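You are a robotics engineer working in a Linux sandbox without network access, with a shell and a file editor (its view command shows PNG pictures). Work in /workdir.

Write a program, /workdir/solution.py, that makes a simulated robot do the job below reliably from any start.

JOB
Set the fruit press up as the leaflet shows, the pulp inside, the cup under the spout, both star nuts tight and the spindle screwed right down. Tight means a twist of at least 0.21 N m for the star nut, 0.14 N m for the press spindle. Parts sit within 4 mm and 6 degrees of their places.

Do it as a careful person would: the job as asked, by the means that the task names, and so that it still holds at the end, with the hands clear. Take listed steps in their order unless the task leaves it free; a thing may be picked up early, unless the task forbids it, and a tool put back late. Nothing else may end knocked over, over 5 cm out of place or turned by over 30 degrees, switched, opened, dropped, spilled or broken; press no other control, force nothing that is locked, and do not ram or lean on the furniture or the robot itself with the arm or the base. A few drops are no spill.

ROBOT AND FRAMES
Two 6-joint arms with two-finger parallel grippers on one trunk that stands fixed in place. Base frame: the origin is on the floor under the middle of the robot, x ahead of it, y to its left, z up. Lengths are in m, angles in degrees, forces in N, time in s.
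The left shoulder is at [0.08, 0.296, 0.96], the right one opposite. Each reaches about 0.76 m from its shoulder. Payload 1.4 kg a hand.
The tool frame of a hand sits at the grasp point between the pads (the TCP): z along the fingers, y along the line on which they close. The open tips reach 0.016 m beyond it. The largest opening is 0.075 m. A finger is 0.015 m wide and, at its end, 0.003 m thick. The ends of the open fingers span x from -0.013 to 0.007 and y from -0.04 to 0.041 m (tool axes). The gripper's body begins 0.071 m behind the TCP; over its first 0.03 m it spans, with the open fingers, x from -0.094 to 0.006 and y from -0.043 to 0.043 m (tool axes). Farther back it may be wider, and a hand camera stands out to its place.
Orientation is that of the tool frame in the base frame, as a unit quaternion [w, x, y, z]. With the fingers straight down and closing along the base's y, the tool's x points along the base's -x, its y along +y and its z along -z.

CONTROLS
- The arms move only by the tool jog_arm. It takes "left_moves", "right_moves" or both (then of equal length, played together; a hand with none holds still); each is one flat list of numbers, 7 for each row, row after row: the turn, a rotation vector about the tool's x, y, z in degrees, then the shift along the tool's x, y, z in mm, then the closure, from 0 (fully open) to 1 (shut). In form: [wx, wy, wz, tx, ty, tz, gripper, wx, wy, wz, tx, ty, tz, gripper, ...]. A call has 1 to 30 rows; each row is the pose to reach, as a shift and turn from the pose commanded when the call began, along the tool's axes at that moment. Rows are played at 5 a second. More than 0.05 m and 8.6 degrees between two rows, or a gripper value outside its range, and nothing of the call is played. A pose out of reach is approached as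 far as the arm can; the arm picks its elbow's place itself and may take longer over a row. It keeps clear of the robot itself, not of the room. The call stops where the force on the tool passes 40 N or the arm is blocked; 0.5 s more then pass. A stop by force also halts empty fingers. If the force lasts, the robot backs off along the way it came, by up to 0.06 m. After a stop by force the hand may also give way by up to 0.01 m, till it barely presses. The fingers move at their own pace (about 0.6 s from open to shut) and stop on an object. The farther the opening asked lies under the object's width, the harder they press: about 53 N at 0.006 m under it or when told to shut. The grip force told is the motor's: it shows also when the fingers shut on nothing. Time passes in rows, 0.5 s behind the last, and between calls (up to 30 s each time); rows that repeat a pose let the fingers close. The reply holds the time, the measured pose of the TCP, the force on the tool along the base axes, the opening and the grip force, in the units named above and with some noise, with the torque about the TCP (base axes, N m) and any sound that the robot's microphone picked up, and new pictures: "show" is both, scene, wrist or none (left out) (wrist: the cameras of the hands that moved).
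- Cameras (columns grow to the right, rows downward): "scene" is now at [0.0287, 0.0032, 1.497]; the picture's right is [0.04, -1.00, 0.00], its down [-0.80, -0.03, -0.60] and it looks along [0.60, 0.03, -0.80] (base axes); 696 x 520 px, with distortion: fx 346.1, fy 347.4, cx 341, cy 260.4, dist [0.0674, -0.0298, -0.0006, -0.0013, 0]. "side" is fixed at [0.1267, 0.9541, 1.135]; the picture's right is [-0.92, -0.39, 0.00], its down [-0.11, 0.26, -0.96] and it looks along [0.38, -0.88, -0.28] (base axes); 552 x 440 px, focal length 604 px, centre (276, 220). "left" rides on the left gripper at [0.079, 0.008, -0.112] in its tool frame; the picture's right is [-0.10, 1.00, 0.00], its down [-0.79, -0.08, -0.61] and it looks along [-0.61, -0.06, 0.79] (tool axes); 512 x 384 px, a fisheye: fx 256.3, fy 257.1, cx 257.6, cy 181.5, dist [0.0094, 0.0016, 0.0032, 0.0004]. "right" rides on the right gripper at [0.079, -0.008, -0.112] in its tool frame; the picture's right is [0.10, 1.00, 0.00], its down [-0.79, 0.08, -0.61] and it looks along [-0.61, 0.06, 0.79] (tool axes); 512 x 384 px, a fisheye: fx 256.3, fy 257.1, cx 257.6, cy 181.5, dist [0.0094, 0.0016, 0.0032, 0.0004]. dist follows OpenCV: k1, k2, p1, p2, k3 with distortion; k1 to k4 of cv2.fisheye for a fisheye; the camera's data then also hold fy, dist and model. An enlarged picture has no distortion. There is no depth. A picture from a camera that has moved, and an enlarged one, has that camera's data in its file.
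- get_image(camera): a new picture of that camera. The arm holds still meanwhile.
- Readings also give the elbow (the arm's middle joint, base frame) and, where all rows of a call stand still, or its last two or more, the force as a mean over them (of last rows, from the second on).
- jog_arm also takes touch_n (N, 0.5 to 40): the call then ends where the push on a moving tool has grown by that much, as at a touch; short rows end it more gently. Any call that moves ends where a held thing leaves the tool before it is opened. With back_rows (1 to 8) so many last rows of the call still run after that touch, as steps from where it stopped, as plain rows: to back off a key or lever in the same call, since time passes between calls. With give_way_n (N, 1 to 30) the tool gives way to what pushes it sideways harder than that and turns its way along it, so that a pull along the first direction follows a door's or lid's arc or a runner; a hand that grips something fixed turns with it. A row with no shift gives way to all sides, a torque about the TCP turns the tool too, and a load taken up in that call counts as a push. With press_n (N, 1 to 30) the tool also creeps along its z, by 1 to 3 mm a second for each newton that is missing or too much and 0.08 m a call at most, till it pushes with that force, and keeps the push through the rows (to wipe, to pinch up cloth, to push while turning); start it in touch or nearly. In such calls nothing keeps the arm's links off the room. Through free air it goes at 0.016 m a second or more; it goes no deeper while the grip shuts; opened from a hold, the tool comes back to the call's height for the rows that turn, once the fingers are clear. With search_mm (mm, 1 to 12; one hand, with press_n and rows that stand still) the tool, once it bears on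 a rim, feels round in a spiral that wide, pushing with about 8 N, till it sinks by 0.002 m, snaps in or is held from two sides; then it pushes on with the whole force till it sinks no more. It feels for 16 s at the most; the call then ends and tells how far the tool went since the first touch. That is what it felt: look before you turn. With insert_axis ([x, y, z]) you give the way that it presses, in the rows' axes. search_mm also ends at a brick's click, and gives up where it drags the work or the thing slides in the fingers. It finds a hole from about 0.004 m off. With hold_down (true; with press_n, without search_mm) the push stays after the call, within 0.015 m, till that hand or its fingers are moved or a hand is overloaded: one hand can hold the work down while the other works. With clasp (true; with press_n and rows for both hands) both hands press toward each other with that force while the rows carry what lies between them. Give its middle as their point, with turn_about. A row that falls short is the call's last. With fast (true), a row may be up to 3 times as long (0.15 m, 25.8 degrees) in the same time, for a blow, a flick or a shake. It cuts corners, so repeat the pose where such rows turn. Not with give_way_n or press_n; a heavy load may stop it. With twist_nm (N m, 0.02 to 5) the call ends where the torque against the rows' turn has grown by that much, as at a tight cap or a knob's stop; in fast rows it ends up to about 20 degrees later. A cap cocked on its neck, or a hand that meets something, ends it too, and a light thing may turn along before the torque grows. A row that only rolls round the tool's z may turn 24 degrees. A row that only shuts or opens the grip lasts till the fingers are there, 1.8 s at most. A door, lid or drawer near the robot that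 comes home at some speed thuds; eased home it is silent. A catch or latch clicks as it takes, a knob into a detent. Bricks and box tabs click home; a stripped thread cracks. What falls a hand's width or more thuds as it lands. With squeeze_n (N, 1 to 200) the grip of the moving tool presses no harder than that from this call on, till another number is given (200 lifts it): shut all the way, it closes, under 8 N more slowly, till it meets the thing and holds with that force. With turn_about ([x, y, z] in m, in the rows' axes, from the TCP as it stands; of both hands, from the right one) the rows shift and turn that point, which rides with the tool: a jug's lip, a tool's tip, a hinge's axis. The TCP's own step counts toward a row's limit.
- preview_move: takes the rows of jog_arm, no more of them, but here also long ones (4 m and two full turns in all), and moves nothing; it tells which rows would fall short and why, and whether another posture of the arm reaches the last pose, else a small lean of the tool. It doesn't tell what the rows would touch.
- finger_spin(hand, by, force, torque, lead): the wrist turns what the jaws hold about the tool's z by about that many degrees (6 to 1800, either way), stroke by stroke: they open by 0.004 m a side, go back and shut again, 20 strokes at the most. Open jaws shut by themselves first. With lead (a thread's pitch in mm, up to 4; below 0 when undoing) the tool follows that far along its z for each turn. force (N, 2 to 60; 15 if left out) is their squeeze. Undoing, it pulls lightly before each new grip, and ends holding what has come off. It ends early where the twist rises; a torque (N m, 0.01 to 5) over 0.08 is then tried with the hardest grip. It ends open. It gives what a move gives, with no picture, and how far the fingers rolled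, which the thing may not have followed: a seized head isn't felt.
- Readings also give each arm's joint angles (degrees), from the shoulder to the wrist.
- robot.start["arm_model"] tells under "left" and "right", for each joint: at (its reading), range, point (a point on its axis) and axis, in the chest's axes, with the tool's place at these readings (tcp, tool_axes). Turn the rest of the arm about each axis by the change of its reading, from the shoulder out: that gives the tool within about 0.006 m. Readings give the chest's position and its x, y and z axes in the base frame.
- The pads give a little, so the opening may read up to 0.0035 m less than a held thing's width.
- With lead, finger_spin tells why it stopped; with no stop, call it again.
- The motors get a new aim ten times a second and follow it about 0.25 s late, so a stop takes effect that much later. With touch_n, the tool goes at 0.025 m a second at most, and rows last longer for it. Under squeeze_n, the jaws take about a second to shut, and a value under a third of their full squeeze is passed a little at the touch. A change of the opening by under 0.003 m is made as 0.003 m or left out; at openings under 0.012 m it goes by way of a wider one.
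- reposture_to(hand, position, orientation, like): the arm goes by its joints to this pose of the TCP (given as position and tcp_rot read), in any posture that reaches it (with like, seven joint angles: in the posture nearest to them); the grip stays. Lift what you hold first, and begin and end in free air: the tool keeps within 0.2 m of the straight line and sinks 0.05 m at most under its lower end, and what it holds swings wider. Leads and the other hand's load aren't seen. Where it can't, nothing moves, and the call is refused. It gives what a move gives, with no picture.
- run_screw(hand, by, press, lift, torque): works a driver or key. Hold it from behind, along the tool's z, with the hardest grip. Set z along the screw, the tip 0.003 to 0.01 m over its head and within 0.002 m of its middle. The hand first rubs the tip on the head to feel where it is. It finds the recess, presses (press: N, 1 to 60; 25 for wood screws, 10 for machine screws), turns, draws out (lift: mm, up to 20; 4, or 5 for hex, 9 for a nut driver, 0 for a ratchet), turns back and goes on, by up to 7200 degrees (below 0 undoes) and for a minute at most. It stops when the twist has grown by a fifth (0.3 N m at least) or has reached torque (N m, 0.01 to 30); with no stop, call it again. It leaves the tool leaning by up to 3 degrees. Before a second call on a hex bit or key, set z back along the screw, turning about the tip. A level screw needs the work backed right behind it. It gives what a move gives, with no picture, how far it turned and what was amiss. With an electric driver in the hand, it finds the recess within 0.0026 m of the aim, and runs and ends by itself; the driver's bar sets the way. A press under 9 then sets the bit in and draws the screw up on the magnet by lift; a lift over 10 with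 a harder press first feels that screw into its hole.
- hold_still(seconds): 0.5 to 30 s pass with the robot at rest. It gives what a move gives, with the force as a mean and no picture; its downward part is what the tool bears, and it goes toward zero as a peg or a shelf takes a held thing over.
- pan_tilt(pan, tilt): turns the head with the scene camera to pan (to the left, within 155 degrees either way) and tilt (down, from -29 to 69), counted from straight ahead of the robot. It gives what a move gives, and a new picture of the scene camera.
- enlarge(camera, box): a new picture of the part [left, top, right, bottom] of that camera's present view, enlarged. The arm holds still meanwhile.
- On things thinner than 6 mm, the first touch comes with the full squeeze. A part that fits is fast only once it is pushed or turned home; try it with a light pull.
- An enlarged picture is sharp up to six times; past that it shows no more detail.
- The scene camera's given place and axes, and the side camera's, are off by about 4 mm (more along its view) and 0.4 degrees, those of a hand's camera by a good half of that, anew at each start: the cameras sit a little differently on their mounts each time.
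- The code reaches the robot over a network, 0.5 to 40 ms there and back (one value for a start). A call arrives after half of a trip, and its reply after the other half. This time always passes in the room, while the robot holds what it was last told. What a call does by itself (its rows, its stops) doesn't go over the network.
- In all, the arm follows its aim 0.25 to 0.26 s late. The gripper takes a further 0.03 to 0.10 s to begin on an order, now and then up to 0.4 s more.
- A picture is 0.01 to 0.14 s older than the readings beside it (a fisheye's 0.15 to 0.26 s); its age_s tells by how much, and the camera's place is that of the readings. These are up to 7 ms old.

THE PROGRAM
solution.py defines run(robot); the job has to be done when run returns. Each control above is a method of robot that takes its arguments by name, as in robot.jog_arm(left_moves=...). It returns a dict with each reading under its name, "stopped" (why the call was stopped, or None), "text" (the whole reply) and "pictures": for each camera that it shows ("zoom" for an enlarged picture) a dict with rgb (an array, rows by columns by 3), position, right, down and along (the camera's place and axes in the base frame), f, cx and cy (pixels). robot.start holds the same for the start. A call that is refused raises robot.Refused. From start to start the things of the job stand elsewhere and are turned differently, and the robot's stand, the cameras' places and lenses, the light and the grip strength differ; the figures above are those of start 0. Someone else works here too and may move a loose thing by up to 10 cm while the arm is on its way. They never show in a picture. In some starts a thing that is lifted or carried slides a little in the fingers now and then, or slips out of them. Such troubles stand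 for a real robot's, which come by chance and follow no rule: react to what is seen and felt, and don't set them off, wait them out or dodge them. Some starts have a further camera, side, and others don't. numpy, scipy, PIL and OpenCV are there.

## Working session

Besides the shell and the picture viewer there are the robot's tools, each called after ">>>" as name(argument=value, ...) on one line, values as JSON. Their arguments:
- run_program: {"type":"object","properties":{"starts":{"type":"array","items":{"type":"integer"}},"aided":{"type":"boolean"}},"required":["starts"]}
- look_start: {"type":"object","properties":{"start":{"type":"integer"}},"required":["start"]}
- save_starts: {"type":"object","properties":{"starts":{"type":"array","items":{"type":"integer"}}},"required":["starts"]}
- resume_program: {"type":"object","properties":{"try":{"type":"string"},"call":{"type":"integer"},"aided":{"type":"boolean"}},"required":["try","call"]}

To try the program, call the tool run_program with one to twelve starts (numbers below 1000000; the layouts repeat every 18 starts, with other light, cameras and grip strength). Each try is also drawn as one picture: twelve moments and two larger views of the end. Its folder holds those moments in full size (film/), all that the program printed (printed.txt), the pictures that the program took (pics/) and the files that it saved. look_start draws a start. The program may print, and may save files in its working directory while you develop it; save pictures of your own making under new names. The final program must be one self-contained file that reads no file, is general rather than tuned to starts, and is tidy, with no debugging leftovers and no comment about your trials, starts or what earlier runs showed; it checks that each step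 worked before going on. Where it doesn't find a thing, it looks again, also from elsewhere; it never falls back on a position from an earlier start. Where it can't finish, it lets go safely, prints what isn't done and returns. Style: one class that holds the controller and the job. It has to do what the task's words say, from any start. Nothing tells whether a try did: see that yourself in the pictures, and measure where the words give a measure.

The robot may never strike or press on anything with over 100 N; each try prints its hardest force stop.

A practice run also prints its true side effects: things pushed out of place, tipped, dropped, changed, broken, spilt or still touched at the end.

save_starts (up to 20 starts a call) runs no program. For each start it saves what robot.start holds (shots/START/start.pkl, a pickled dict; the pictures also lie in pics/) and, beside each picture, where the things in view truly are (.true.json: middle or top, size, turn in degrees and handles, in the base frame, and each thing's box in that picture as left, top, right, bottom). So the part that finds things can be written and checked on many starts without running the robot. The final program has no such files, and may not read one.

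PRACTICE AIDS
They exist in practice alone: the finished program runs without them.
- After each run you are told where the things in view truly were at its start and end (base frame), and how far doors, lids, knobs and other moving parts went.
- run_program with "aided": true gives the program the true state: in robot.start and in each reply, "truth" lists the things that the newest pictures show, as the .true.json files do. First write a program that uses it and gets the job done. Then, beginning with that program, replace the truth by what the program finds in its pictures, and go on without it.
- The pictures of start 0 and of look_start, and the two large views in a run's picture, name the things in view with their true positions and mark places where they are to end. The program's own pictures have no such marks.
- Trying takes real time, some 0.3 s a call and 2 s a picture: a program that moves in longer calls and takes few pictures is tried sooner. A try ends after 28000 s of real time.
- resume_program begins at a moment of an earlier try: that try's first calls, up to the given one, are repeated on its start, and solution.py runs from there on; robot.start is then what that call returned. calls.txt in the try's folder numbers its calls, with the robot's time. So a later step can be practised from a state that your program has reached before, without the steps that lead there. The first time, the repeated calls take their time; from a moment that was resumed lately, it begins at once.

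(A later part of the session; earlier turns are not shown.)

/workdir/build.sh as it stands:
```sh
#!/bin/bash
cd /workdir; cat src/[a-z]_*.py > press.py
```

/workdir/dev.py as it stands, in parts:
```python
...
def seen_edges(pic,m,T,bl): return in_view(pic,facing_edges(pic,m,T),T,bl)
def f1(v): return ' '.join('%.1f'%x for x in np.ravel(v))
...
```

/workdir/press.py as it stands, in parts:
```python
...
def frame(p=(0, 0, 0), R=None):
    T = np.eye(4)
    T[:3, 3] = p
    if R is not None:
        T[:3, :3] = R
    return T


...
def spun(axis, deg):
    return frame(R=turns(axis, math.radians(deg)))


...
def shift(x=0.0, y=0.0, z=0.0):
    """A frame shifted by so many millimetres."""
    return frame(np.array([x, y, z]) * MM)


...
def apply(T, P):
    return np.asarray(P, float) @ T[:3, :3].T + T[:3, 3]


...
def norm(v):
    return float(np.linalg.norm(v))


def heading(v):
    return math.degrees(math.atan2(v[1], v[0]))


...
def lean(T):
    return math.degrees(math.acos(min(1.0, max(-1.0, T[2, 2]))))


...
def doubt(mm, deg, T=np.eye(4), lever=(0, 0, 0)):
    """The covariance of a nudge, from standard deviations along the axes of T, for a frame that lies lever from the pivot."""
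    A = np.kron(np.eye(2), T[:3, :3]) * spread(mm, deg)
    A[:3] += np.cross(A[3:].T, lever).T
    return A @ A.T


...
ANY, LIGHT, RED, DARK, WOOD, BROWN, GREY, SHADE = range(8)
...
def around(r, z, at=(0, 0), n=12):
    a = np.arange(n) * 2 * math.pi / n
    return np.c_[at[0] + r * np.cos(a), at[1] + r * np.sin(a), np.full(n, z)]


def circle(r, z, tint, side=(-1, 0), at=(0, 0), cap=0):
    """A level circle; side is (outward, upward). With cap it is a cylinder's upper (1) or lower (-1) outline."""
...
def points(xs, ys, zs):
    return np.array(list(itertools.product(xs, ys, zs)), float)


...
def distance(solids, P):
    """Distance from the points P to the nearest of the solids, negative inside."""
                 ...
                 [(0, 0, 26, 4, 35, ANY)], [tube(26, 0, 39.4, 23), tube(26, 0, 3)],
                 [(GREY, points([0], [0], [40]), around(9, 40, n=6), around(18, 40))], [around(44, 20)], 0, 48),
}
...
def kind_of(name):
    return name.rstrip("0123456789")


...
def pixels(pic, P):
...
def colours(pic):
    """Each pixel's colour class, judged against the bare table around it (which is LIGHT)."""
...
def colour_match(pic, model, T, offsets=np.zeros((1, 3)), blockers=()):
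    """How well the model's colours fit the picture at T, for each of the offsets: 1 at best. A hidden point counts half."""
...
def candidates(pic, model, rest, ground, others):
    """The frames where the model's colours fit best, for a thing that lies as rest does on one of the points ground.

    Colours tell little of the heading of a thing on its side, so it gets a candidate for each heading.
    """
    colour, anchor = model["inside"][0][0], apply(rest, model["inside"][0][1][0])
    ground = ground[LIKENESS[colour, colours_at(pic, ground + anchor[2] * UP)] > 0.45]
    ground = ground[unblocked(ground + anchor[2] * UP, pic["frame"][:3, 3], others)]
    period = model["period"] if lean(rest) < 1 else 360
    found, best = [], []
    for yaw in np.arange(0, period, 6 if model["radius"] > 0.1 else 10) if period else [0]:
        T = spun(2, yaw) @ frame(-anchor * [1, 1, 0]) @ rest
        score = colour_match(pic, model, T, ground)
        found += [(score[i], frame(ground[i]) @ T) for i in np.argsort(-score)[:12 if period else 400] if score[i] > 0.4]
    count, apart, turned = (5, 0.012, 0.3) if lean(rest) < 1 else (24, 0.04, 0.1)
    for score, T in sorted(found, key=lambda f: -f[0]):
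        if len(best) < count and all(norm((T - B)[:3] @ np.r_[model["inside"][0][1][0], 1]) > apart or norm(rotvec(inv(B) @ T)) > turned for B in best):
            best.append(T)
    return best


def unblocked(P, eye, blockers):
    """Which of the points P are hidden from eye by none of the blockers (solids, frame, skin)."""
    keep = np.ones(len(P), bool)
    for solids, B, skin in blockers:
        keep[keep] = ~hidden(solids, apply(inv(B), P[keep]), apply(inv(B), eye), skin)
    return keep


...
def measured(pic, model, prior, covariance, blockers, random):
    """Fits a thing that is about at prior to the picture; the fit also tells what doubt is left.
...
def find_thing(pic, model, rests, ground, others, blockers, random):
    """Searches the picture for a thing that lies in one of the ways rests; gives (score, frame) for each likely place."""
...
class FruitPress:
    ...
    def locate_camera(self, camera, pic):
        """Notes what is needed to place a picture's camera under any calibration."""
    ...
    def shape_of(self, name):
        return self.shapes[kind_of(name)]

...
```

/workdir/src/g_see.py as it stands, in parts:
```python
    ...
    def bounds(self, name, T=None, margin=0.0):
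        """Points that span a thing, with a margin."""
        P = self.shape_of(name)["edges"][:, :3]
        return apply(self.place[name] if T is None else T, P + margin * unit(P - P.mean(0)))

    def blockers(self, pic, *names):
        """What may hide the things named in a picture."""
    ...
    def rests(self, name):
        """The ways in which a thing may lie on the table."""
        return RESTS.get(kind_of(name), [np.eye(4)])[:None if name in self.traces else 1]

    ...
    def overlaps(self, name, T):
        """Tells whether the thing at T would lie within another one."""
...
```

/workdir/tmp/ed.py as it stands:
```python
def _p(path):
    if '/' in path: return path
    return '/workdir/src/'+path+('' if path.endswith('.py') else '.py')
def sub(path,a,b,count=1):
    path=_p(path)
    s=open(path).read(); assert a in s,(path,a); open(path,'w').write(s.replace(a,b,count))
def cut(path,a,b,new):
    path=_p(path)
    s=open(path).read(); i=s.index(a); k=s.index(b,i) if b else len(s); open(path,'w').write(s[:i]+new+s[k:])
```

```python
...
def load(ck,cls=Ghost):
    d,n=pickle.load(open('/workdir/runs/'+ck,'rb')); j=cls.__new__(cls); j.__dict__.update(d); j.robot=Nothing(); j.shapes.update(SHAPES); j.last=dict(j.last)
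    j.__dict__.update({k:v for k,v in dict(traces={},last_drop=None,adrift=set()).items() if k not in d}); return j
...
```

View /workdir/tmp/m1.png

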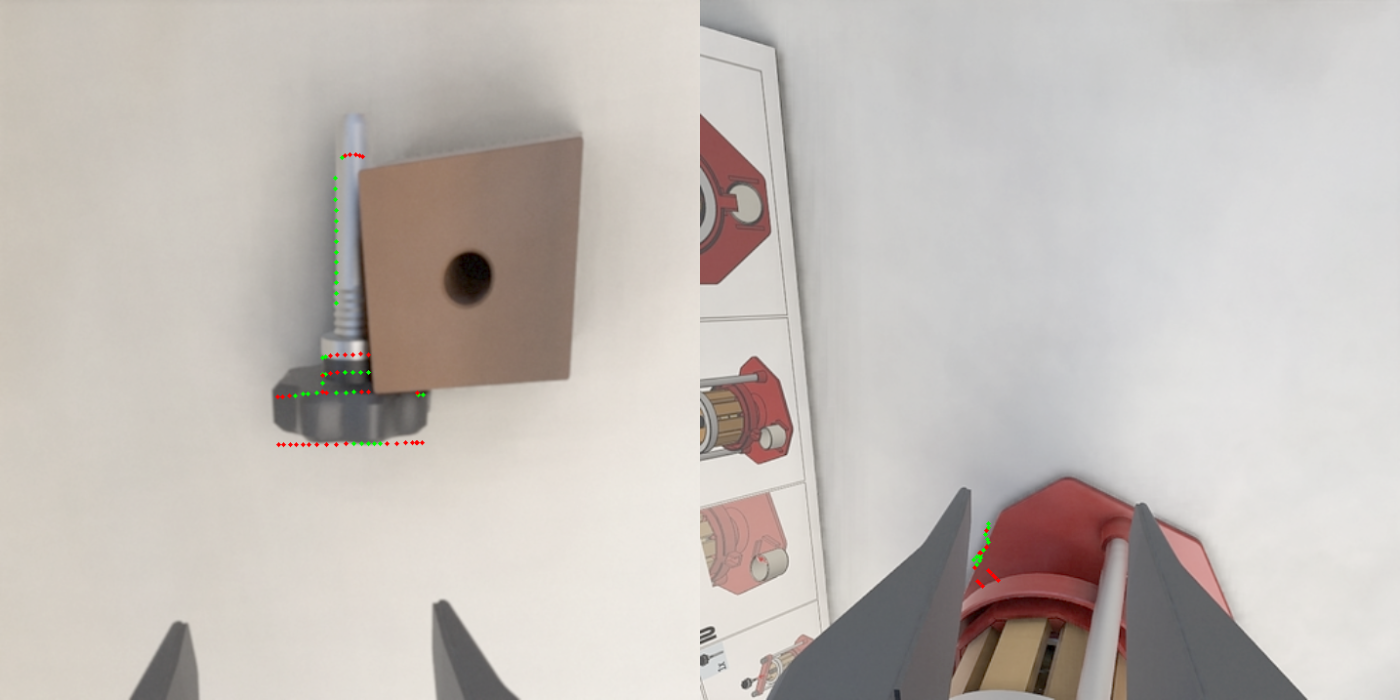

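```bash
cd /workdir/tmp && cat > sp7.py <<'EOF'
from ghost import *
pic,tag,model,(prior,cov),T,bl=pickle.load(open('/workdir/runs/041_start48/fit/1353_spindle.pkl','rb')); model=SHAPES['spindle']; pic=dict(pic); rnd=np.random.default_rng(0)
print('prior',f1(prior[:3,3]*1e3),lean(prior),f1(apply(prior,[0,0,.076])*1e3),'cam',f1(pic['frame'][:3,3]*1e3))
yaw=heading(prior[:3,2]); K=apply(prior,[0,0,.076])
for sl in (17,8,0,-8,-16):
    R=spun(2,yaw)@spun(1,90-sl); P=frame(K)@R@shift(z=-76)
    f=measured(pic,model,P,doubt((4,4,2),(4,4,4),lever=P[:3,3]-K),bl,rnd); F=f['frame']
    print(sl,'%.2f'%f['share'],'tip',f1(F[:3,3]*1e3),'lean %.1f'%lean(F),'knob',f1(apply(F,[0,0,.076])*1e3))
d,n=pickle.load(open('/workdir/runs/041_start48/ck/17.pkl','rb')); print(d['table'],f1(d['place']['block'][:3,3]*1e3),heading(d['place']['block'][:3,0]))
EOF
timeout 200 python sp7.py; ls ../runs/041_start48/pics | head -24 | grep png; ls ../runs/041_start48/pics | awk -F_ '$1+0>1340 && $1+0<1350' | grep png; cat mont.py
```

```text
prior 578.1 312.2 744.0 72.07030500658362 569.4 383.9 767.4 cam 513.6 296.8 1037.0
17 0.81 tip 573.9 301.3 763.9 lean 87.4 knob 568.9 377.0 767.4
8 0.86 tip 573.8 301.3 764.0 lean 87.4 knob 570.1 377.2 767.4
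0 0.88 tip 573.8 301.3 764.4 lean 87.9 knob 569.3 377.1 767.2
-8 0.85 tip 573.8 301.3 764.8 lean 88.4 knob 568.6 377.0 767.0
-16 0.83 tip 573.4 300.9 767.2 lean 90.5 knob 569.8 376.8 766.5
0.7402695790672608 535.1 336.5 740.3 8.677351519883088
000_left.png
000_right.png
000_scene.png
000_side.png
006_scene.png
007_zoom.png
008_zoom.png
009_zoom.png
010_zoom.png
011_zoom.png
012_zoom.png
013_zoom.png
import sys,cv2,numpy as np,glob
# mont.py W NCOLS files...
W,nc=int(sys.argv[1]),int(sys.argv[2]); ims=[]
for f in sys.argv[3:]:
    im=cv2.imread(f); 
    if im is None: print('missing',f); continue
    im=cv2.resize(im,(W,int(W*.75)),interpolation=cv2.INTER_AREA); cv2.putText(im,f.split('/')[-3][-12:]+' '+f.split('/')[-1][:14],(3,14),0,.45,(0,0,255),1); ims.append(im)
H=ims[0].shape[0]; g=np.zeros((H*-(-len(ims)//nc),W*nc,3),np.uint8)
for k,i in enumerate(ims): g[k//nc*H:k//nc*H+H,k%nc*W:k%nc*W+W]=i
cv2.imwrite('/workdir/tmp/m.png',g)
```

```bash
cd /workdir/tmp && cat > sp8.py <<'EOF'
from ghost import *
import glob,json
ims=[]
for run,ks in (('041_start48',(7,10)),):
    for k in ks:
        f='/workdir/runs/%s/pics/%03d_zoom.png'%(run,k); ims.append(cv2.imread(f))
for f in sorted(glob.glob('/workdir/runs/041_start48/pics/*_zoom.png')):
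    pass
cv2.imwrite('m.png',np.hstack(ims))
EOF
python sp8.py; ls ../runs/041_start48/pics | tail -3; ls ../runs/ | grep start30; ls ../runs/ | grep start12;  grep -h "measure spindle" ../runs/041_*/log.txt | head -0; for s in 39 41 44 45 47 46 49 51 53 58 60; do grep -A3 "FOUND spindle" ../runs/041_start$s/log.txt | head -1 | cut -c1-90; grep -A12 "FOUND spindle" ../runs/041_start$s/log.txt | grep measure | head -1; done
```

```text
916_zoom.png
980_zoom.json
980_zoom.png
023_start30
024_start30
006_start12
008_start12
009_start12
[1059 2082s] FOUND spindle 621.7 130.1 743.5 lean 72
[1065 2103s]   measure spindle 0.83/0.83 0.2 -1.5 1.0 -0.1 0.0 -0.6
[1177 2215s] FOUND spindle 619.7 209.0 744.2 lean 72
[1181 2224s]   measure spindle 0.72/0.72 0.9 0.8 0.5 -0.0 -0.1 1.7
[1186 2257s] FOUND spindle 607.4 377.7 744.1 lean 72
[1190 2269s]   measure spindle 0.64/0.64 1.1 0.6 -0.9 0.1 0.0 0.2
[1239 2357s] FOUND spindle 638.7 299.2 742.1 lean 72
[1245 2373s]   measure spindle 0.84/0.84 -1.4 -1.7 1.7 -0.0 0.1 -0.5
[818 1700s] FOUND spindle 497.5 165.2 743.6 lean 72
[822 1713s]   measure spindle 0.91/0.91 -2.2 1.0 0.6 -0.1 0.2 0.3
[1471 2684s] FOUND spindle 371.7 232.1 744.9 lean 72
[1475 2697s]   measure spindle 0.64/0.64 -1.6 0.3 1.7 -0.1 0.1 0.5
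[1030 1967s] FOUND spindle 574.4 74.6 744.7 lean 72
[1037 1993s]   measure spindle 0.83/0.83 -0.3 -1.7 3.3 -0.0 0.1 0.2
[1331 2527s] FOUND spindle 629.1 288.8 741.9 lean 72
[1336 2539s]   measure spindle 0.87/0.78 -1.2 -0.4 1.0 0.2 0.2 0.2
[979 2034s] FOUND spindle 597.9 77.1 744.7 lean 72
[984 2051s]   measure spindle 0.88/0.86 0.2 0.5 1.2 -0.0 -0.0 -0.2
[1012 2017s] FOUND spindle 575.2 201.0 743.4 lean 72
[1017 2035s]   measure spindle 0.75/0.72 -1.1 -0.3 1.2 -0.2 -0.0 -0.5
[931 1938s] FOUND spindle 648.2 279.4 742.4 lean 72
[936 1948s]   measure spindle 0.75/0.75 1.0 2.2 -1.3 -0.0 0.0 1.8
```

View /workdir/tmp/m.png

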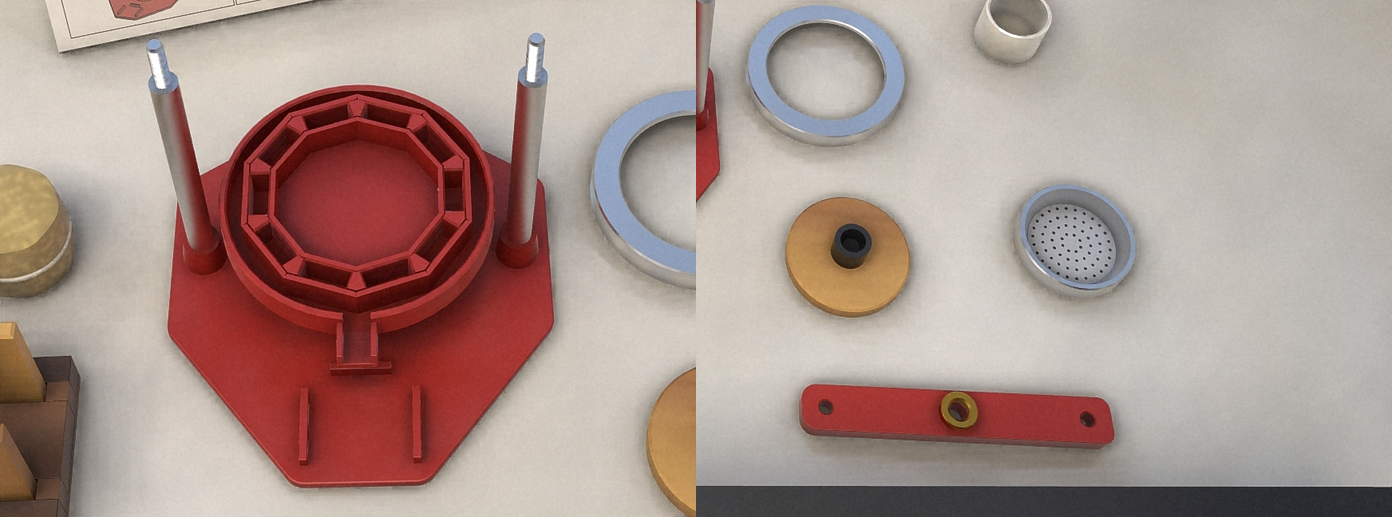

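```bash
cd /workdir/tmp && ls ../runs/024_start30/fit | grep spindle | head -3; ls ../runs/023_start30/fit | grep spindle | head -3; ls ../runs/041_start53/pics | grep png | sort -n | awk -F_ '($1+0>1276 && $1+0<1290) || ($1+0<14)' | tr '\n' ' '; python mont.py 500 3 ../runs/041_start48/pics/009_zoom.png ../runs/024_start30/fit/$(ls ../runs/024_start30/fit | grep spindle | head -1 | cut -c1-4).jpg ../runs/041_start53/pics/1277_zoom.png ../runs/041_start53/pics/1281_zoom.png ../runs/041_start53/pics/1287_zoom.png ../runs/041_start53/pics/012_zoom.png
```

```text
0584_spindle.pkl
0592_spindle.pkl
0594_spindle.pkl
0696_spindle.pkl
0703_spindle.pkl
000_left.png 000_right.png 000_scene.png 000_side.png 005_scene.png 006_zoom.png 007_zoom.png 008_zoom.png 009_zoom.png 010_zoom.png 011_zoom.png 012_zoom.png 1277_zoom.png 1281_zoom.png 1287_zoom.png 
```

View /workdir/tmp/m.png

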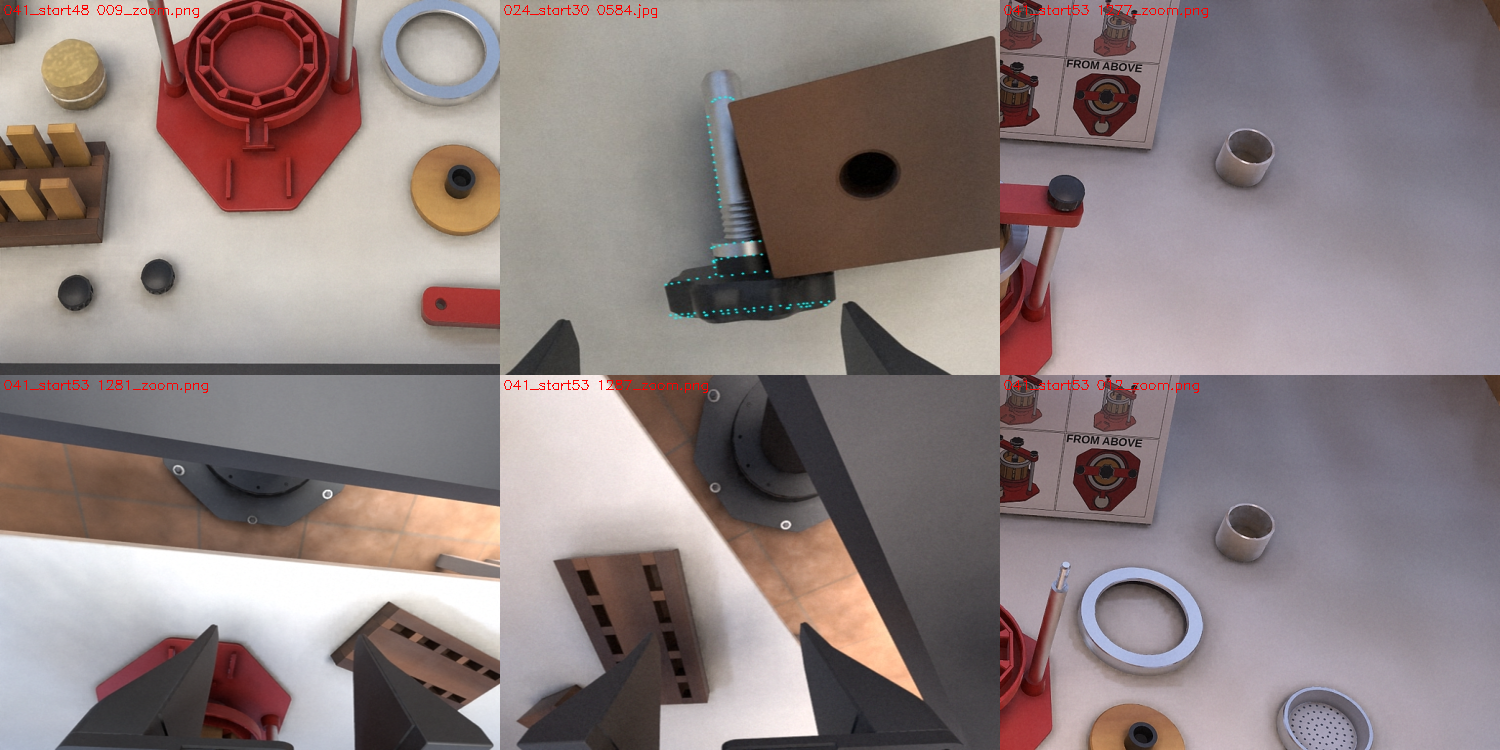

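```bash
cd /workdir/tmp && sed -n 1,62p ../src/d_pictures.py; cat sv.py | head -50; ls ../runs/041_start53/ck; ls ../shots | wc -l; ls *.pkl
```

```text
# ---------------------------------------------------------------- pictures
# A picture is the robot's dict with one more entry: "frame", the camera's calibrated place.

GRID = 0.004
GRAZING = 0.12
INDEPENDENT_EDGES = 30


def camera_frame(pic):
    R = np.array([pic["right"], pic["down"], pic["along"]], float).T
    return frame(pic["position"], Rotation.from_matrix(R).as_matrix())


def pixels(pic, P):
    C = apply(inv(pic["frame"]), P)
    z = np.maximum(C[..., 2], 1e-3)
    x, y = C[..., 0] / z, C[..., 1] / z
    k = pic.get("dist")
    if k is not None and pic.get("model") == "fisheye":
        r = np.hypot(x, y) + 1e-9
        t = np.arctan(r)
        s = t * (1 + k[0] * t ** 2 + k[1] * t ** 4 + k[2] * t ** 6 + k[3] * t ** 8) / r
        x, y = x * s, y * s
    elif k is not None:
        q = np.minimum(x * x + y * y, 2.5)
        s = 1 + k[0] * q + k[1] * q * q + k[4] * q ** 3
        x, y = x * s + 2 * k[2] * x * y + k[3] * (q + 2 * x * x), y * s + k[2] * (q + 2 * y * y) + 2 * k[3] * x * y
    return np.stack([pic["cx"] + pic["f"] * x, pic["cy"] + pic.get("fy", pic["f"]) * y], -1)


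def in_picture(pic, U, margin=3):
    h, w = pic["rgb"].shape[:2]
    return (U[..., 0] > margin) & (U[..., 0] < w - margin) & (U[..., 1] > margin) & (U[..., 1] < h - margin)


def sample(image, U):
    U = U.astype(np.float32) - 0.5
    return cv2.remap(image, U[..., 0], U[..., 1], cv2.INTER_LINEAR, borderMode=cv2.BORDER_REPLICATE)


def smoothed(pic, sigma):
    if ("smooth", sigma) not in pic:
        pic["smooth", sigma] = cv2.GaussianBlur(pic["rgb"].astype(np.float32), (0, 0), sigma)
    return pic["smooth", sigma]


def colours(pic):
    """Each pixel's colour class, judged against the bare table around it (which is LIGHT)."""
    if "colours" not in pic:
        rgb = smoothed(pic, 0.7) + 4
        small = cv2.resize(rgb, None, fx=0.125, fy=0.125, interpolation=cv2.INTER_AREA)
        level = small.min(2)
        size = int(np.clip(0.018 * pic["f"] / (pic["frame"][2, 3] - 0.6), 11, 61)) | 1
        closed = cv2.morphologyEx(level, cv2.MORPH_CLOSE, np.ones((size, size), np.uint8))
        bare = (level > 0.6 * small.max(2)) & (level > 0.9 * closed) & (level > 0.4 * np.percentile(level, 90))
        weight = bare.astype(np.float32)[..., None] + 1e-6
        sums = [cv2.GaussianBlur(a, (0, 0), size / 5) + 1e-3 * a.mean((0, 1)) for a in (small * weight, weight.repeat(3, 2))]
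        r, g, b = cv2.split(rgb / cv2.resize(sums[0] / sums[1], rgb.shape[1::-1]))
        warm = r > 1.3 * b
        pic["colours"] = np.select([r > 1.9 * g, warm & (g > 1.32 * b), warm, np.maximum(r, b) < 0.47, (r < 0.86) | (b > 1.1 * r)],
from fake import *
from multiprocessing import Pool
cv2.setNumThreads(1)
OLD=pickle.load(open('/workdir/tmp/found.pkl','rb'))
def one(k):
    j=surveyed(k); o=OLD[k][0]
    d=[f"{n}:{'new' if n not in o else 'gone' if n not in j.place else '%.0f'%(norm(j.place[n][:3,3]-o[n][:3,3])*1e3)}" for n in ('base',*LOOSE) if (n in o)!=(n in j.place) or n in o and norm(j.place[n][:3,3]-o[n][:3,3])>0.006]
    print(k,'missing',[n for n in LOOSE if n not in j.place],d,flush=True)
    cv2.imwrite(f'/tmp/sv{k}.png',show(j,j.lens['scene'])) if 0 else 0
    return (j.place,j.shapes['leaflet'],j.ground,j.table)
if __name__=='__main__':
    R=Pool(2).map(one,range(18)); pickle.dump(R,open('/workdir/tmp/found2.pkl','wb'))
00.pkl
01.pkl
02.pkl
03.pkl
04.pkl
05.pkl
06.pkl
07.pkl
08.pkl
09.pkl
10.pkl
11.pkl
12.pkl
13.pkl
14.pkl
15.pkl
16.pkl
17.pkl
18.pkl
18
arm12.pkl
arm8.pkl
basefit.pkl
found.pkl
found2.pkl
found_023.pkl
```

```bash
cd /workdir/tmp && cat fake.py; cat > cu1.py <<'EOF'
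from ghost import *
import json,glob
def pic_of(j,run,n,cam='scene'):
    f=glob.glob(f'/workdir/runs/{run}/pics/{n:03d}_*.png')[0]; p=json.load(open(f[:-3]+'json')); p['rgb']=cv2.imread(f)[:,:,::-1].copy()
    return j.locate_camera(cam,p)
PAL=np.array([[0,0,255],[0,180,255],[20,70,120],[0,0,0],[140,140,140],[255,255,255],[255,0,0],[0,255,0]],np.uint8)
if __name__=='__main__':
    j=load('041_start53/ck/18.pkl',FruitPress); print(RED,WOOD,BROWN,DARK,GREY,LIGHT,ANY); print(LIKENESS)
    pic=pic_of(j,'041_start53',1277); C=colours(pic)
    ground=j.ground*[1,1,0]+j.table*UP
    for s,T in find_thing(pic,SHAPES['cup'],j.rests('cup'),ground,[],j.blockers(pic),j.random): print('%.2f'%s,f1(T[:3,3]*1e3),colour_match(pic,SHAPES['cup'],T))
    pal=np.zeros((9,3),np.uint8)
    for k,c in zip((RED,WOOD,BROWN,DARK,GREY,LIGHT),PAL): pal[k]=c
    cv2.imwrite('m.png',np.hstack([pic['rgb'][:,:,::-1],pal[C]]))
EOF
timeout 200 python cu1.py
```

```text
from vis import *
class Fake:
    """replays survey pictures"""
    def __init__(s,k):
        s.start=pickle.load(open(f'/workdir/shots/{k}/start.pkl','rb')); s.k=k; s.base={a:b for a,b in s.start.items() if a!='pictures'}
    def jog_arm(s,**kw): return dict(s.base)
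    def pan_tilt(s,**kw): return dict(s.base,pictures={'scene':cam.load(sorted(glob.glob(f'/workdir/survey/{s.k}/*scene.png'))[-1])})
    def enlarge(s,**kw): return dict(s.base,pictures={'zoom':cam.load(sorted(glob.glob(f'/workdir/survey/{s.k}/*zoom.png'))[0])})
class FJ(FruitPress):
    def tiles(s): return [s.locate_camera('scene',cam.load(f)) for f in sorted(glob.glob(f'/workdir/survey/{s.robot.k}/*zoom.png'))[1:]]+[s.lens['scene']]
def surveyed(k):
    j=FJ(Fake(k)); j.survey(); return j
def show(j,p,sc=1.0):
    return draw(p,[(j.shape_of(n),T,(255,0,255) if n=='spindle' else (0,255,0)) for n,T in j.place.items() if n not in('leaflet','base')],sc)
2 4 5 3 6 1 0
[[1.  0.  0.  0.  0.  0.  0. ]
 [0.  1.  0.  0.  0.  0.  0. ]
 [0.  0.  1.  0.  0.  0.  0. ]
 [0.  0.  0.  1.  0.  0.  0.3]
 [0.  0.  0.  0.  1.  0.5 0. ]
 [0.  0.  0.  0.6 0.6 1.  0. ]
 [0.  0.  0.  0.3 0.  0.  1. ]]
1.13 594.5 -370.1 741.9 [0.85]
1.03 821.1 -370.7 741.8 [0.88]
1.00 833.8 -374.7 741.8 [0.83]
0.97 845.9 -378.1 741.8 [0.78]
0.91 845.8 -712.9 741.8 [0.83]
```

View /workdir/tmp/m.png

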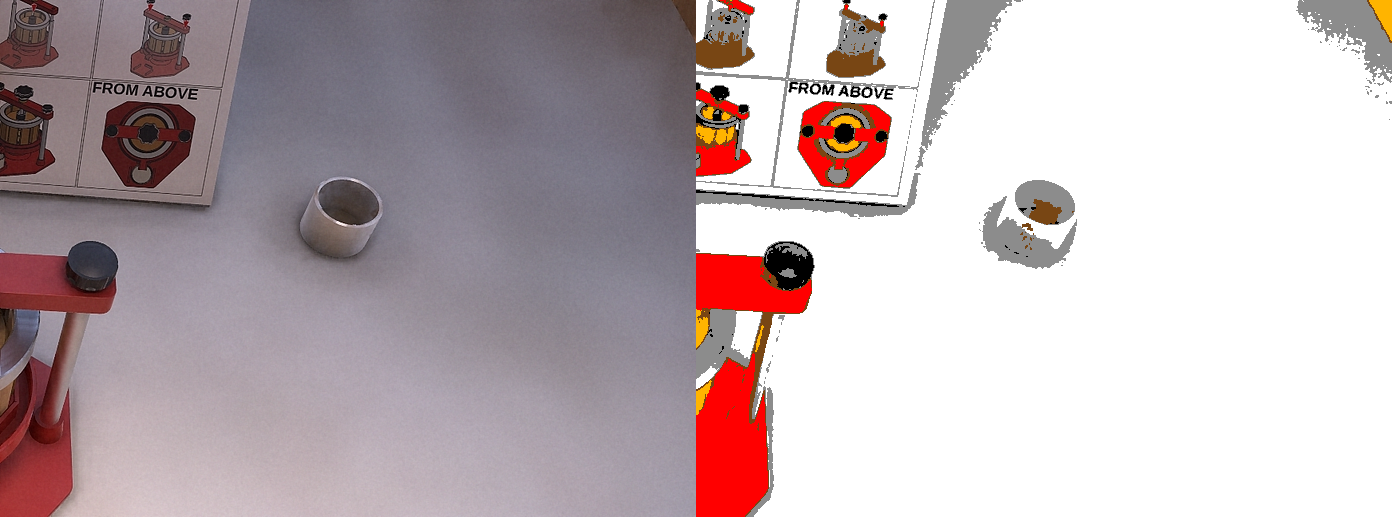

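```bash
cd /workdir/tmp && sed -n 929,937p ../runs/041_start53/log.txt | cut -c1-150; sed -n 1268,1292p ../runs/041_start53/calls.txt | cut -c1-140; sed -n 1003,1006p ../runs/041_start53/log.txt | cut -c1-150; ls ../runs/041_start53/pics | grep png | sort -n | awk -F_ '($1+0>1345 && $1+0<1368)' | tr '\n' ' '
```

```text
PRINT Trying again: the cup is not to be found. 
[1272 2647s]   fix_aim set()
[1274 2648s]   base scene True share 0.77 moved 0.1 0.1 -0.1 0.0 -0.0 0.0 | base -0.0 0.1 -0.0 0.0
[1276 2649s]   base scene True share 0.77 moved 0.0 0.0 -0.0 0.0 -0.0 0.0 | base -0.0 -0.0 -0.0 0.0
[1284 2657s]   fix_aim set()
[1286 2658s] inspect cup 587.9 -368.2 False 
[1289 2670s]   fix_aim set()
[1291 2671s] inspect cup 220.0 0.0 False 
[1293 2677s]   fix_aim set()
1268 2637.5 s hold_still
1269 2637.6 s enlarge
1270 2640.1 s jog_arm
1271 2646.1 s jog_arm
1272 2646.8 s reposture_to
1273 2647.9 s pan_tilt
1274 2647.9 s enlarge
1275 2649.4 s pan_tilt
1276 2649.5 s enlarge
1277 2650.0 s enlarge
1278 2650.1 s enlarge
1279 2650.1 s enlarge
1280 2650.2 s enlarge
1281 2650.2 s enlarge
1282 2650.3 s enlarge
1283 2656.3 s jog_arm
1284 2657.1 s reposture_to
1285 2658.1 s hold_still
1286 2658.1 s enlarge
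1287 2666.4 s jog_arm
1288 2669.0 s jog_arm
1289 2669.7 s reposture_to
1290 2670.8 s hold_still
1291 2670.8 s enlarge
1292 2676.3 s jog_arm
[1442 2971s] inspect cup 401.6 -756.3 False 
[1444 2979s]   fix_aim set()
[1446 2980s] inspect cup 589.9 -366.9 False 
[1449 2991s]   fix_aim set()
1349_zoom.png 1354_zoom.png 1361_zoom.png 1367_zoom.png 
```

```bash
cd /workdir/tmp && cat > cu2.py <<'EOF'
from cu1 import *
R='../runs/041_start53/'
calls=[l.split() for l in open(R+'calls.txt')]
pc=[int(c[0]) for c in calls if c[3] in('enlarge','pan_tilt','get_image')]
fs=sorted([f for f in os.listdir(R+'pics') if f.endswith('png') and not f.startswith('000')],key=lambda f:int(f.split('_')[0]))
print(len(pc),len(fs)); m=dict(zip(pc,fs)); print(m[1286],m[1367],m[1446],m[1282])
cv2.imwrite('m.png',np.hstack([cv2.resize(cv2.imread(R+'pics/'+m[k]),(460,460)) for k in (1286,1367,1446)]))
EOF
python cu2.py
```

```text
316 316
1349_zoom.png 1431_zoom.png 1511_zoom.png 1345_zoom.png
```

View /workdir/tmp/m.png

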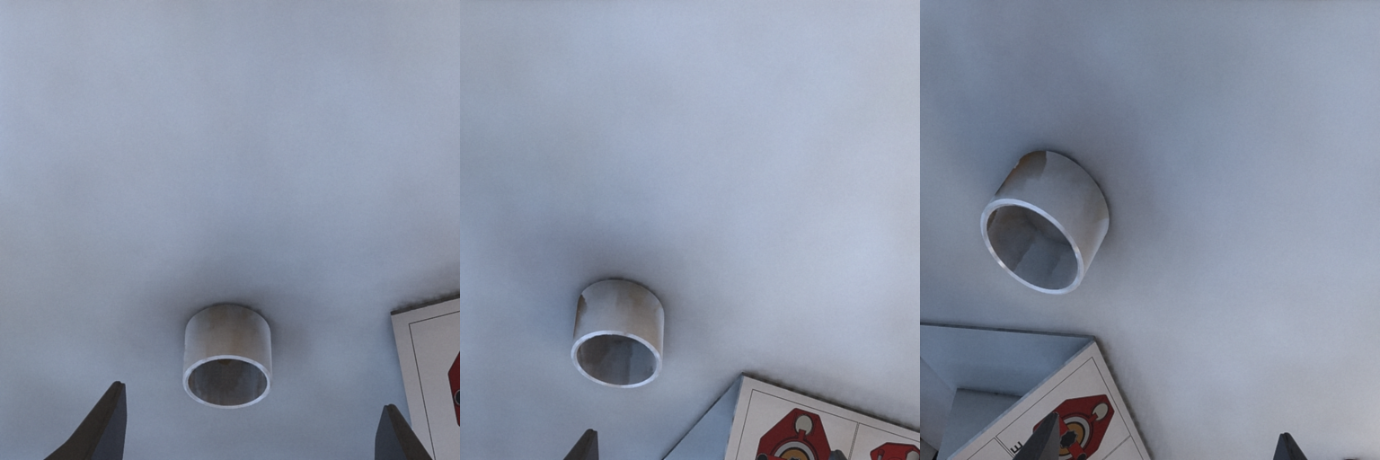

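```bash
cd /workdir/tmp && sed -n 1,12p ../src/b_shapes.py; grep -n "def locate_camera" -A22 ../src/f_core.py; grep -n "def camera_at" -A14 ../src/f_core.py; ls -d ../runs/02[34]_* ../runs/031_* ../runs/041_* | wc -l; grep -h "SURVEY" ../runs/0[234]*/log.txt | grep -o "[a-z0-9]*(??)" | sort | uniq -c; grep -h SURVEY ../runs/0[234]*/log.txt | wc -l
```

```text
# ---------------------------------------------------------------- shapes (drawn in mm)

ANY, LIGHT, RED, DARK, WOOD, BROWN, GREY, SHADE = range(8)
TINTS = np.array([[0, 0, 0], [.6, .2, .2], [1, -.5, -.5], [-.33, -.33, -.33], [.1, .9, -1], [-.2, -.4, -.4], [-.5, -.3, -.1],
                  [0, 0, 0]], np.float32)
# How far a colour seen (column) stands for the colour expected (row).
LIKENESS = np.eye(7)
LIKENESS[BROWN, [WOOD, DARK]], LIKENESS[WOOD, BROWN], LIKENESS[DARK, GREY], LIKENESS[GREY, DARK] = 0.6, 0.5, 0.3, 0.3


100:    def locate_camera(self, camera, pic):
101-        """Notes what is needed to place a picture's camera under any calibration."""
102-        pic["camera"], pic["given"] = camera, camera_frame(pic)
103-        if camera in HANDS:
104-            pic["given"] = frame(self.camera_place[camera], self.read[camera][:3, :3].T @ pic["given"][:3, :3])
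105-            pic["q"], pic["lash_side"] = self.q[camera], self.lash_side[camera]
106-        pic["frame"] = self.camera_at(pic, self.cal)
107-        return pic
108-
109-    def camera_at(self, pic, cal):
110-        h = pic["camera"]
111-        if h == "scene":
112-            A = np.kron(np.eye(2), self.lens[h]["given"][:3, :3])
113-            return nudged(pic["given"], A @ cal[MOUNT[h]])
114-        T = self.stand(h, cal) @ chain(self.shoulder[h], pic["q"] + cal[ZERO[h]] - cal[LASH[h]] * pic["lash_side"])[0]
115-        return nudged(T, cal[DRIFT[h]]) @ nudged(pic["given"], cal[MOUNT[h]])
116-
117-    def apparent_base(self, pic, cal):
118-        """Where the base would seem to be in the picture if cal were the truth, and how that changes with cal."""
119-        def seems(x):
120-            return pic["frame"] @ inv(self.camera_at(pic, x)) @ nudged(self.place["base"], x[BASE])
121-
122-        h, T, J = pic["camera"], seems(cal), np.zeros((6, len(cal)))
109:    def camera_at(self, pic, cal):
110-        h = pic["camera"]
111-        if h == "scene":
112-            A = np.kron(np.eye(2), self.lens[h]["given"][:3, :3])
113-            return nudged(pic["given"], A @ cal[MOUNT[h]])
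114-        T = self.stand(h, cal) @ chain(self.shoulder[h], pic["q"] + cal[ZERO[h]] - cal[LASH[h]] * pic["lash_side"])[0]
115-        return nudged(T, cal[DRIFT[h]]) @ nudged(pic["given"], cal[MOUNT[h]])
116-
117-    def apparent_base(self, pic, cal):
118-        """Where the base would seem to be in the picture if cal were the truth, and how that changes with cal."""
119-        def seems(x):
120-            return pic["frame"] @ inv(self.camera_at(pic, x)) @ nudged(self.place["base"], x[BASE])
121-
122-        h, T, J = pic["camera"], seems(cal), np.zeros((6, len(cal)))
123-        for i in np.r_[MOUNT[h], BASE, (*ZERO[h], *LASH[h], *STAND[h], *DRIFT[h]) if h in HANDS else ()].astype(int):
48
      2 cup(??)
      5 nut1(??)
      1 spindle(??)
52
```

```bash
cd /workdir/tmp && cat > sv2.py <<'EOF'
from cu1 import *
from multiprocessing import Pool
KIND=sys.argv[1]
def one(run):
    try: j=load(run+'/ck/00.pkl',FruitPress)
    except Exception as e: return run,None
    fs=sorted([f for f in os.listdir(f'/workdir/runs/{run}/pics') if f.endswith('png') and not f.startswith('000')],key=lambda f:int(f.split('_')[0]))
    ns=[int(f.split('_')[0]) for f in fs[2:8]]; names=[n for n in j.place if kind_of(n)==KIND]; known=[j.bounds(n).mean(0) for n in names]
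    for n in names: j.place.pop(n)
    name=KIND+('0' if KIND=='nut' else ''); ground=j.ground*[1,1,0]+j.table*UP; found=[]; t0=time.process_time()
    for n in ns:
        pic=pic_of(j,run,n); others=[(j.shape_of(n)["solids"],T,0.0) for n,T in j.place.items()]+[([PLATFORM],np.eye(4),0.0)]
        found+=[(s,j.bounds(name,T).mean(0),T) for s,T in find_thing(pic,SHAPES[KIND],j.rests(name),ground,others,j.blockers(pic),j.random) if not j.overlaps(name,T)]
    found.sort(key=lambda f:-f[0]); known=known or [found[0][1]]
    good=[max([s for s,p,T in found if norm((p-k)[:2])<0.015],default=0) for k in known]; bad=next(((s,p) for s,p,T in found if all(norm((p-k)[:2])>0.03 for k in known)),(0,np.zeros(3)))
    return run,f"{run[:3]}_{run[9:]} {'' if names else '?'}{' '.join('%.2f'%g for g in good)} false {bad[0]:.2f}"+(f" ({bad[1][0]*1e3:.0f},{bad[1][1]*1e3:.0f})" if bad[0]>BELIEF.get(KIND,1.15)-.3 else '')+f" {time.process_time()-t0:.0f}s"
if __name__=='__main__':
    runs=[os.path.basename(r) for pat in (sys.argv[2:] or ['023','024','031','041']) for r in sorted(glob.glob(f'/workdir/runs/{pat}*'))]
    print(' | '.join(r for _,r in Pool(2).map(one,runs) if r))
EOF
timeout 550 python sv2.py cup
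```

```text
multiprocessing.pool.RemoteTraceback: 
"""
Traceback (most recent call last):
  File "/workdir/tmp/sv2.py", line 7, in one
    fs=sorted([f for f in os.listdir(f'/workdir/runs/{run}/pics') if f.endswith('png') and not f.startswith('000')],key=lambda f:int(f.split('_')[0]))
                          ~~~~~~~~~~^^^^^^^^^^^^^^^^^^^^^^^^^^^^^
FileNotFoundError: [Errno 2] No such file or directory: '/workdir/runs/023_start19/pics'
"""

The above exception was the direct cause of the following exception:

Traceback (most recent call last):
  File "/workdir/tmp/sv2.py", line 19, in <module>
    print(' | '.join(r for _,r in Pool(2).map(one,runs) if r))
                                  ~~~~~~~~~~~^^^^^^^^^^
FileNotFoundError: [Errno 2] No such file or directory: '/workdir/runs/023_start19/pics'
```

```bash
cd /workdir/tmp && for r in ../runs/0[234]*; do [ -d $r/pics ] && [ -f $r/ck/00.pkl ] && echo -n "$(basename $r) "; done; echo; df -h /workdir | tail -1; sed -i "s|    try: j=load(run+'/ck/00.pkl',FruitPress)|    try: j=load(run+'/ck/00.pkl',FruitPress); os.listdir(f'/workdir/runs/{run}/pics')|" sv2.py; timeout 550 python sv2.py cup
```

```text
031_start18 031_start25 031_start28 031_start31 031_start32 031_start33 031_start34 031_start35 031_start37 031_start38 031_start40 031_start42 041_start39 041_start41 041_start44 041_start45 041_start46 041_start47 041_start48 041_start49 041_start51 041_start53 041_start58 041_start60 
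/dev/vda        252G   20G   62G  25% /
031_18 1.77 false 1.28 (469,-291) 1s | 031_25 1.77 false 1.17 1s | 031_28 1.81 false 1.17 1s | 031_31 1.77 false 1.28 (355,-432) 1s | 031_32 1.86 false 1.14 1s | 031_33 1.81 false 1.09 1s | 031_34 1.85 false 1.19 1s | 031_35 0.00 false 1.28 (368,-396) 1s | 031_37 1.84 false 1.05 1s | 031_38 1.85 false 1.16 1s | 031_40 1.76 false 1.15 1s | 031_42 1.75 false 1.16 1s | 041_39 1.80 false 1.32 (385,-360) 1s | 041_41 1.78 false 1.00 1s | 041_44 1.80 false 1.17 1s | 041_45 1.77 false 1.11 1s | 041_46 1.82 false 1.11 1s | 041_47 1.75 false 1.14 1s | 041_48 1.78 false 1.13 1s | 041_49 1.72 false 1.28 (319,-436) 1s | 041_51 1.77 false 1.12 1s | 041_53 ?1.15 false 1.11 1s | 041_58 1.76 false 1.16 1s | 041_60 1.81 false 1.16 1s
```

```bash
cd /workdir/tmp && python - <<'EOF'
from ed import *
sub('b_shapes','''LIKENESS = np.eye(7)
''','''LIKENESS = np.eye(8)
''')
sub('b_shapes','LIKENESS[GREY, DARK] = 0.6, 0.5, 0.3, 0.3\n','LIKENESS[GREY, DARK] = 0.6, 0.5, 0.3, 0.3\nLIKENESS[SHADE, [GREY, DARK, BROWN]] = 1, 0.9, 0.9\n')
sub('c_parts','[(GREY, points([0], [0], [40]), around(9, 40, n=6)','[(SHADE, points([0], [0], [40]), around(9, 40, n=6)')
sub('d_pictures','(5, 0.012, 0.3) if lean(rest) < 1','(14, 0.01, 0.3) if lean(rest) < 1')
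sub('d_pictures','[:12 if period else 400]','[:12 if period else 1000]')
EOF
cd .. && ./build.sh && cd tmp && timeout 550 python sv2.py cup; timeout 300 python sv2.py nut
```

```text
031_18 1.76 false 1.28 (612,425) 2s | 031_25 1.77 false 1.17 3s | 031_28 1.81 false 1.26 (398,244) 3s | 031_31 1.77 false 1.31 (346,-422) 2s | 031_32 1.86 false 1.13 3s | 031_33 1.81 false 1.15 3s | 031_34 1.85 false 1.26 (640,-456) 3s | 031_35 0.00 false 1.28 (368,-396) 3s | 031_37 1.84 false 1.17 3s | 031_38 1.85 false 1.16 3s | 031_40 1.76 false 1.20 3s | 031_42 1.75 false 1.26 (484,-447) 3s | 041_39 1.80 false 1.36 (383,-376) 2s | 041_41 1.78 false 1.15 2s | 041_44 1.80 false 1.17 3s | 041_45 1.77 false 1.20 3s | 041_46 1.82 false 1.32 (398,249) 2s | 041_47 1.75 false 1.18 2s | 041_48 1.78 false 1.21 3s | 041_49 1.72 false 1.34 (351,-436) 2s | 041_51 1.77 false 1.19 3s | 041_53 ?1.20 false 1.17 3s | 041_58 1.76 false 1.28 (309,-305) 2s | 041_60 1.81 false 1.36 (452,-448) 2s
031_18 1.72 1.74 false 0.92 1s | 031_25 1.84 1.79 false 1.04 1s | 031_28 1.74 1.72 false 0.78 1s | 031_31 1.71 false 1.36 (188,-277) 1s | 031_32 1.88 1.85 false 1.04 1s | 031_33 1.68 1.67 false 0.92 1s | 031_34 1.69 1.66 false 1.04 1s | 031_35 1.84 1.83 false 0.00 1s | 031_37 1.72 1.72 false 0.99 1s | 031_38 1.73 1.69 false 0.92 1s | 031_40 1.79 1.71 false 1.05 2s | 031_42 1.87 1.73 false 0.87 1s | 041_39 1.73 1.70 false 0.61 1s | 041_41 1.88 1.85 false 0.85 1s | 041_44 1.81 1.78 false 0.96 1s | 041_45 1.75 1.72 false 0.93 1s | 041_46 1.76 1.69 false 0.87 1s | 041_47 1.77 1.69 false 0.97 1s | 041_48 1.79 1.77 false 1.10 1s | 041_49 1.72 false 1.33 (189,-279) 1s | 041_51 1.72 1.68 false 1.01 1s | 041_53 1.88 1.79 false 1.03 1s | 041_58 1.73 1.71 false 0.81 1s | 041_60 1.80 1.77 false 1.21 (612,234) 1s
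```

```bash
cd /workdir/tmp && cat > cu3.py <<'EOF'
from cu1 import *
j=load('041_start53/ck/18.pkl',FruitPress); pic=pic_of(j,'041_start53',1277); ground=j.ground*[1,1,0]+j.table*UP
g=ground[np.argmin(np.linalg.norm(pixels(pic,ground+.039*UP)-[348,203],axis=1))]; print(g,len(ground),j.table)
f=measured(pic,SHAPES['cup'],frame(g),doubt((6,6,.5),.3),[],j.random); print(f['share'],f1(f['frame'][:3,3]*1e3),colour_match(pic,SHAPES['cup'],f['frame']))
T=f['frame']; P=T[:3,3]
for n,B in j.place.items():
    if not unblocked(P[None]+.04*UP,pic['frame'][:3,3],[(j.shape_of(n)['solids'],B,0.)])[0]: print('hidden by',n)
print('overlaps',j.overlaps('cup',T)); print(j.shapes['leaflet']['solids'])
j2=load('031_start35/ck/00.pkl',FruitPress); print(f1(j2.place['cup'][:3,3]*1e3) if 'cup' in j2.place else None)
im=pic['rgb'][:,:,::-1].copy()
for u in pixels(pic,apply(T,seen_edges(pic,SHAPES['cup'],T,[])[:,:3])): cv2.circle(im,(int(u[0]),int(u[1])),1,(0,255,0),-1)
for n in ['leaflet']:
    G=ground[distance(j.shape_of(n)['solids'],apply(inv(j.place[n]),ground+.01*UP))<0]
    for u in pixels(pic,G): cv2.circle(im,(int(u[0]),int(u[1])),1,(255,0,0),-1)
cv2.imwrite('m.png',im)
EOF
timeout 100 python cu3.py; grep -n "cup" ../runs/031_start35/log.txt | head -5 | cut -c1-250
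```

```text
[ 0.63 -0.4   0.74] 72014 0.7417949491142799
0.9238095238095239 634.7 -398.1 741.8 [0.85]
hidden by leaflet
overlaps True
[('hull', array([[ 0.  , -1.  ,  0.  ,  0.45],
       [ 1.  ,  0.  ,  0.  ,  1.14],
       [ 0.  ,  1.  , -0.  ,  0.14],
       [-1.  ,  0.  ,  0.  , -0.64],
       [ 0.  ,  0.  ,  1.  ,  0.3 ],
       [ 0.  ,  0.  , -1.  ,  0.  ]]))]
631.3 -402.2 741.9
2:[10 14s] SURVEY base(464,-65) rack(345,178) beam(301,-361) plate(391,-243) hoop(536,-269) strainer(411,-426) parcel(600,290) block(493,228) cup(643,-398) spindle(604,76) nut0(275,-51) nut1(249,-149) yaw 176
742:[1081 2440s] CHOOSE cup -> seat right tilt 54 w 52 drop 0 via (42, 0, 30) effort 0.9 at 631.3 -402.2
743:[1085 2451s]   measure cup 0.73/0.73 2.9 -0.5 -0.5 -0.2 0.2 0.0
749:[1096 2476s]   measure cup 0.81/0.76 -0.8 -0.0 0.6 0.0 0.1 0.0
750:[1096 2476s]   measure cup 0.84/0.78 -1.0 -0.0 0.6 -0.0 0.0 -0.0
```

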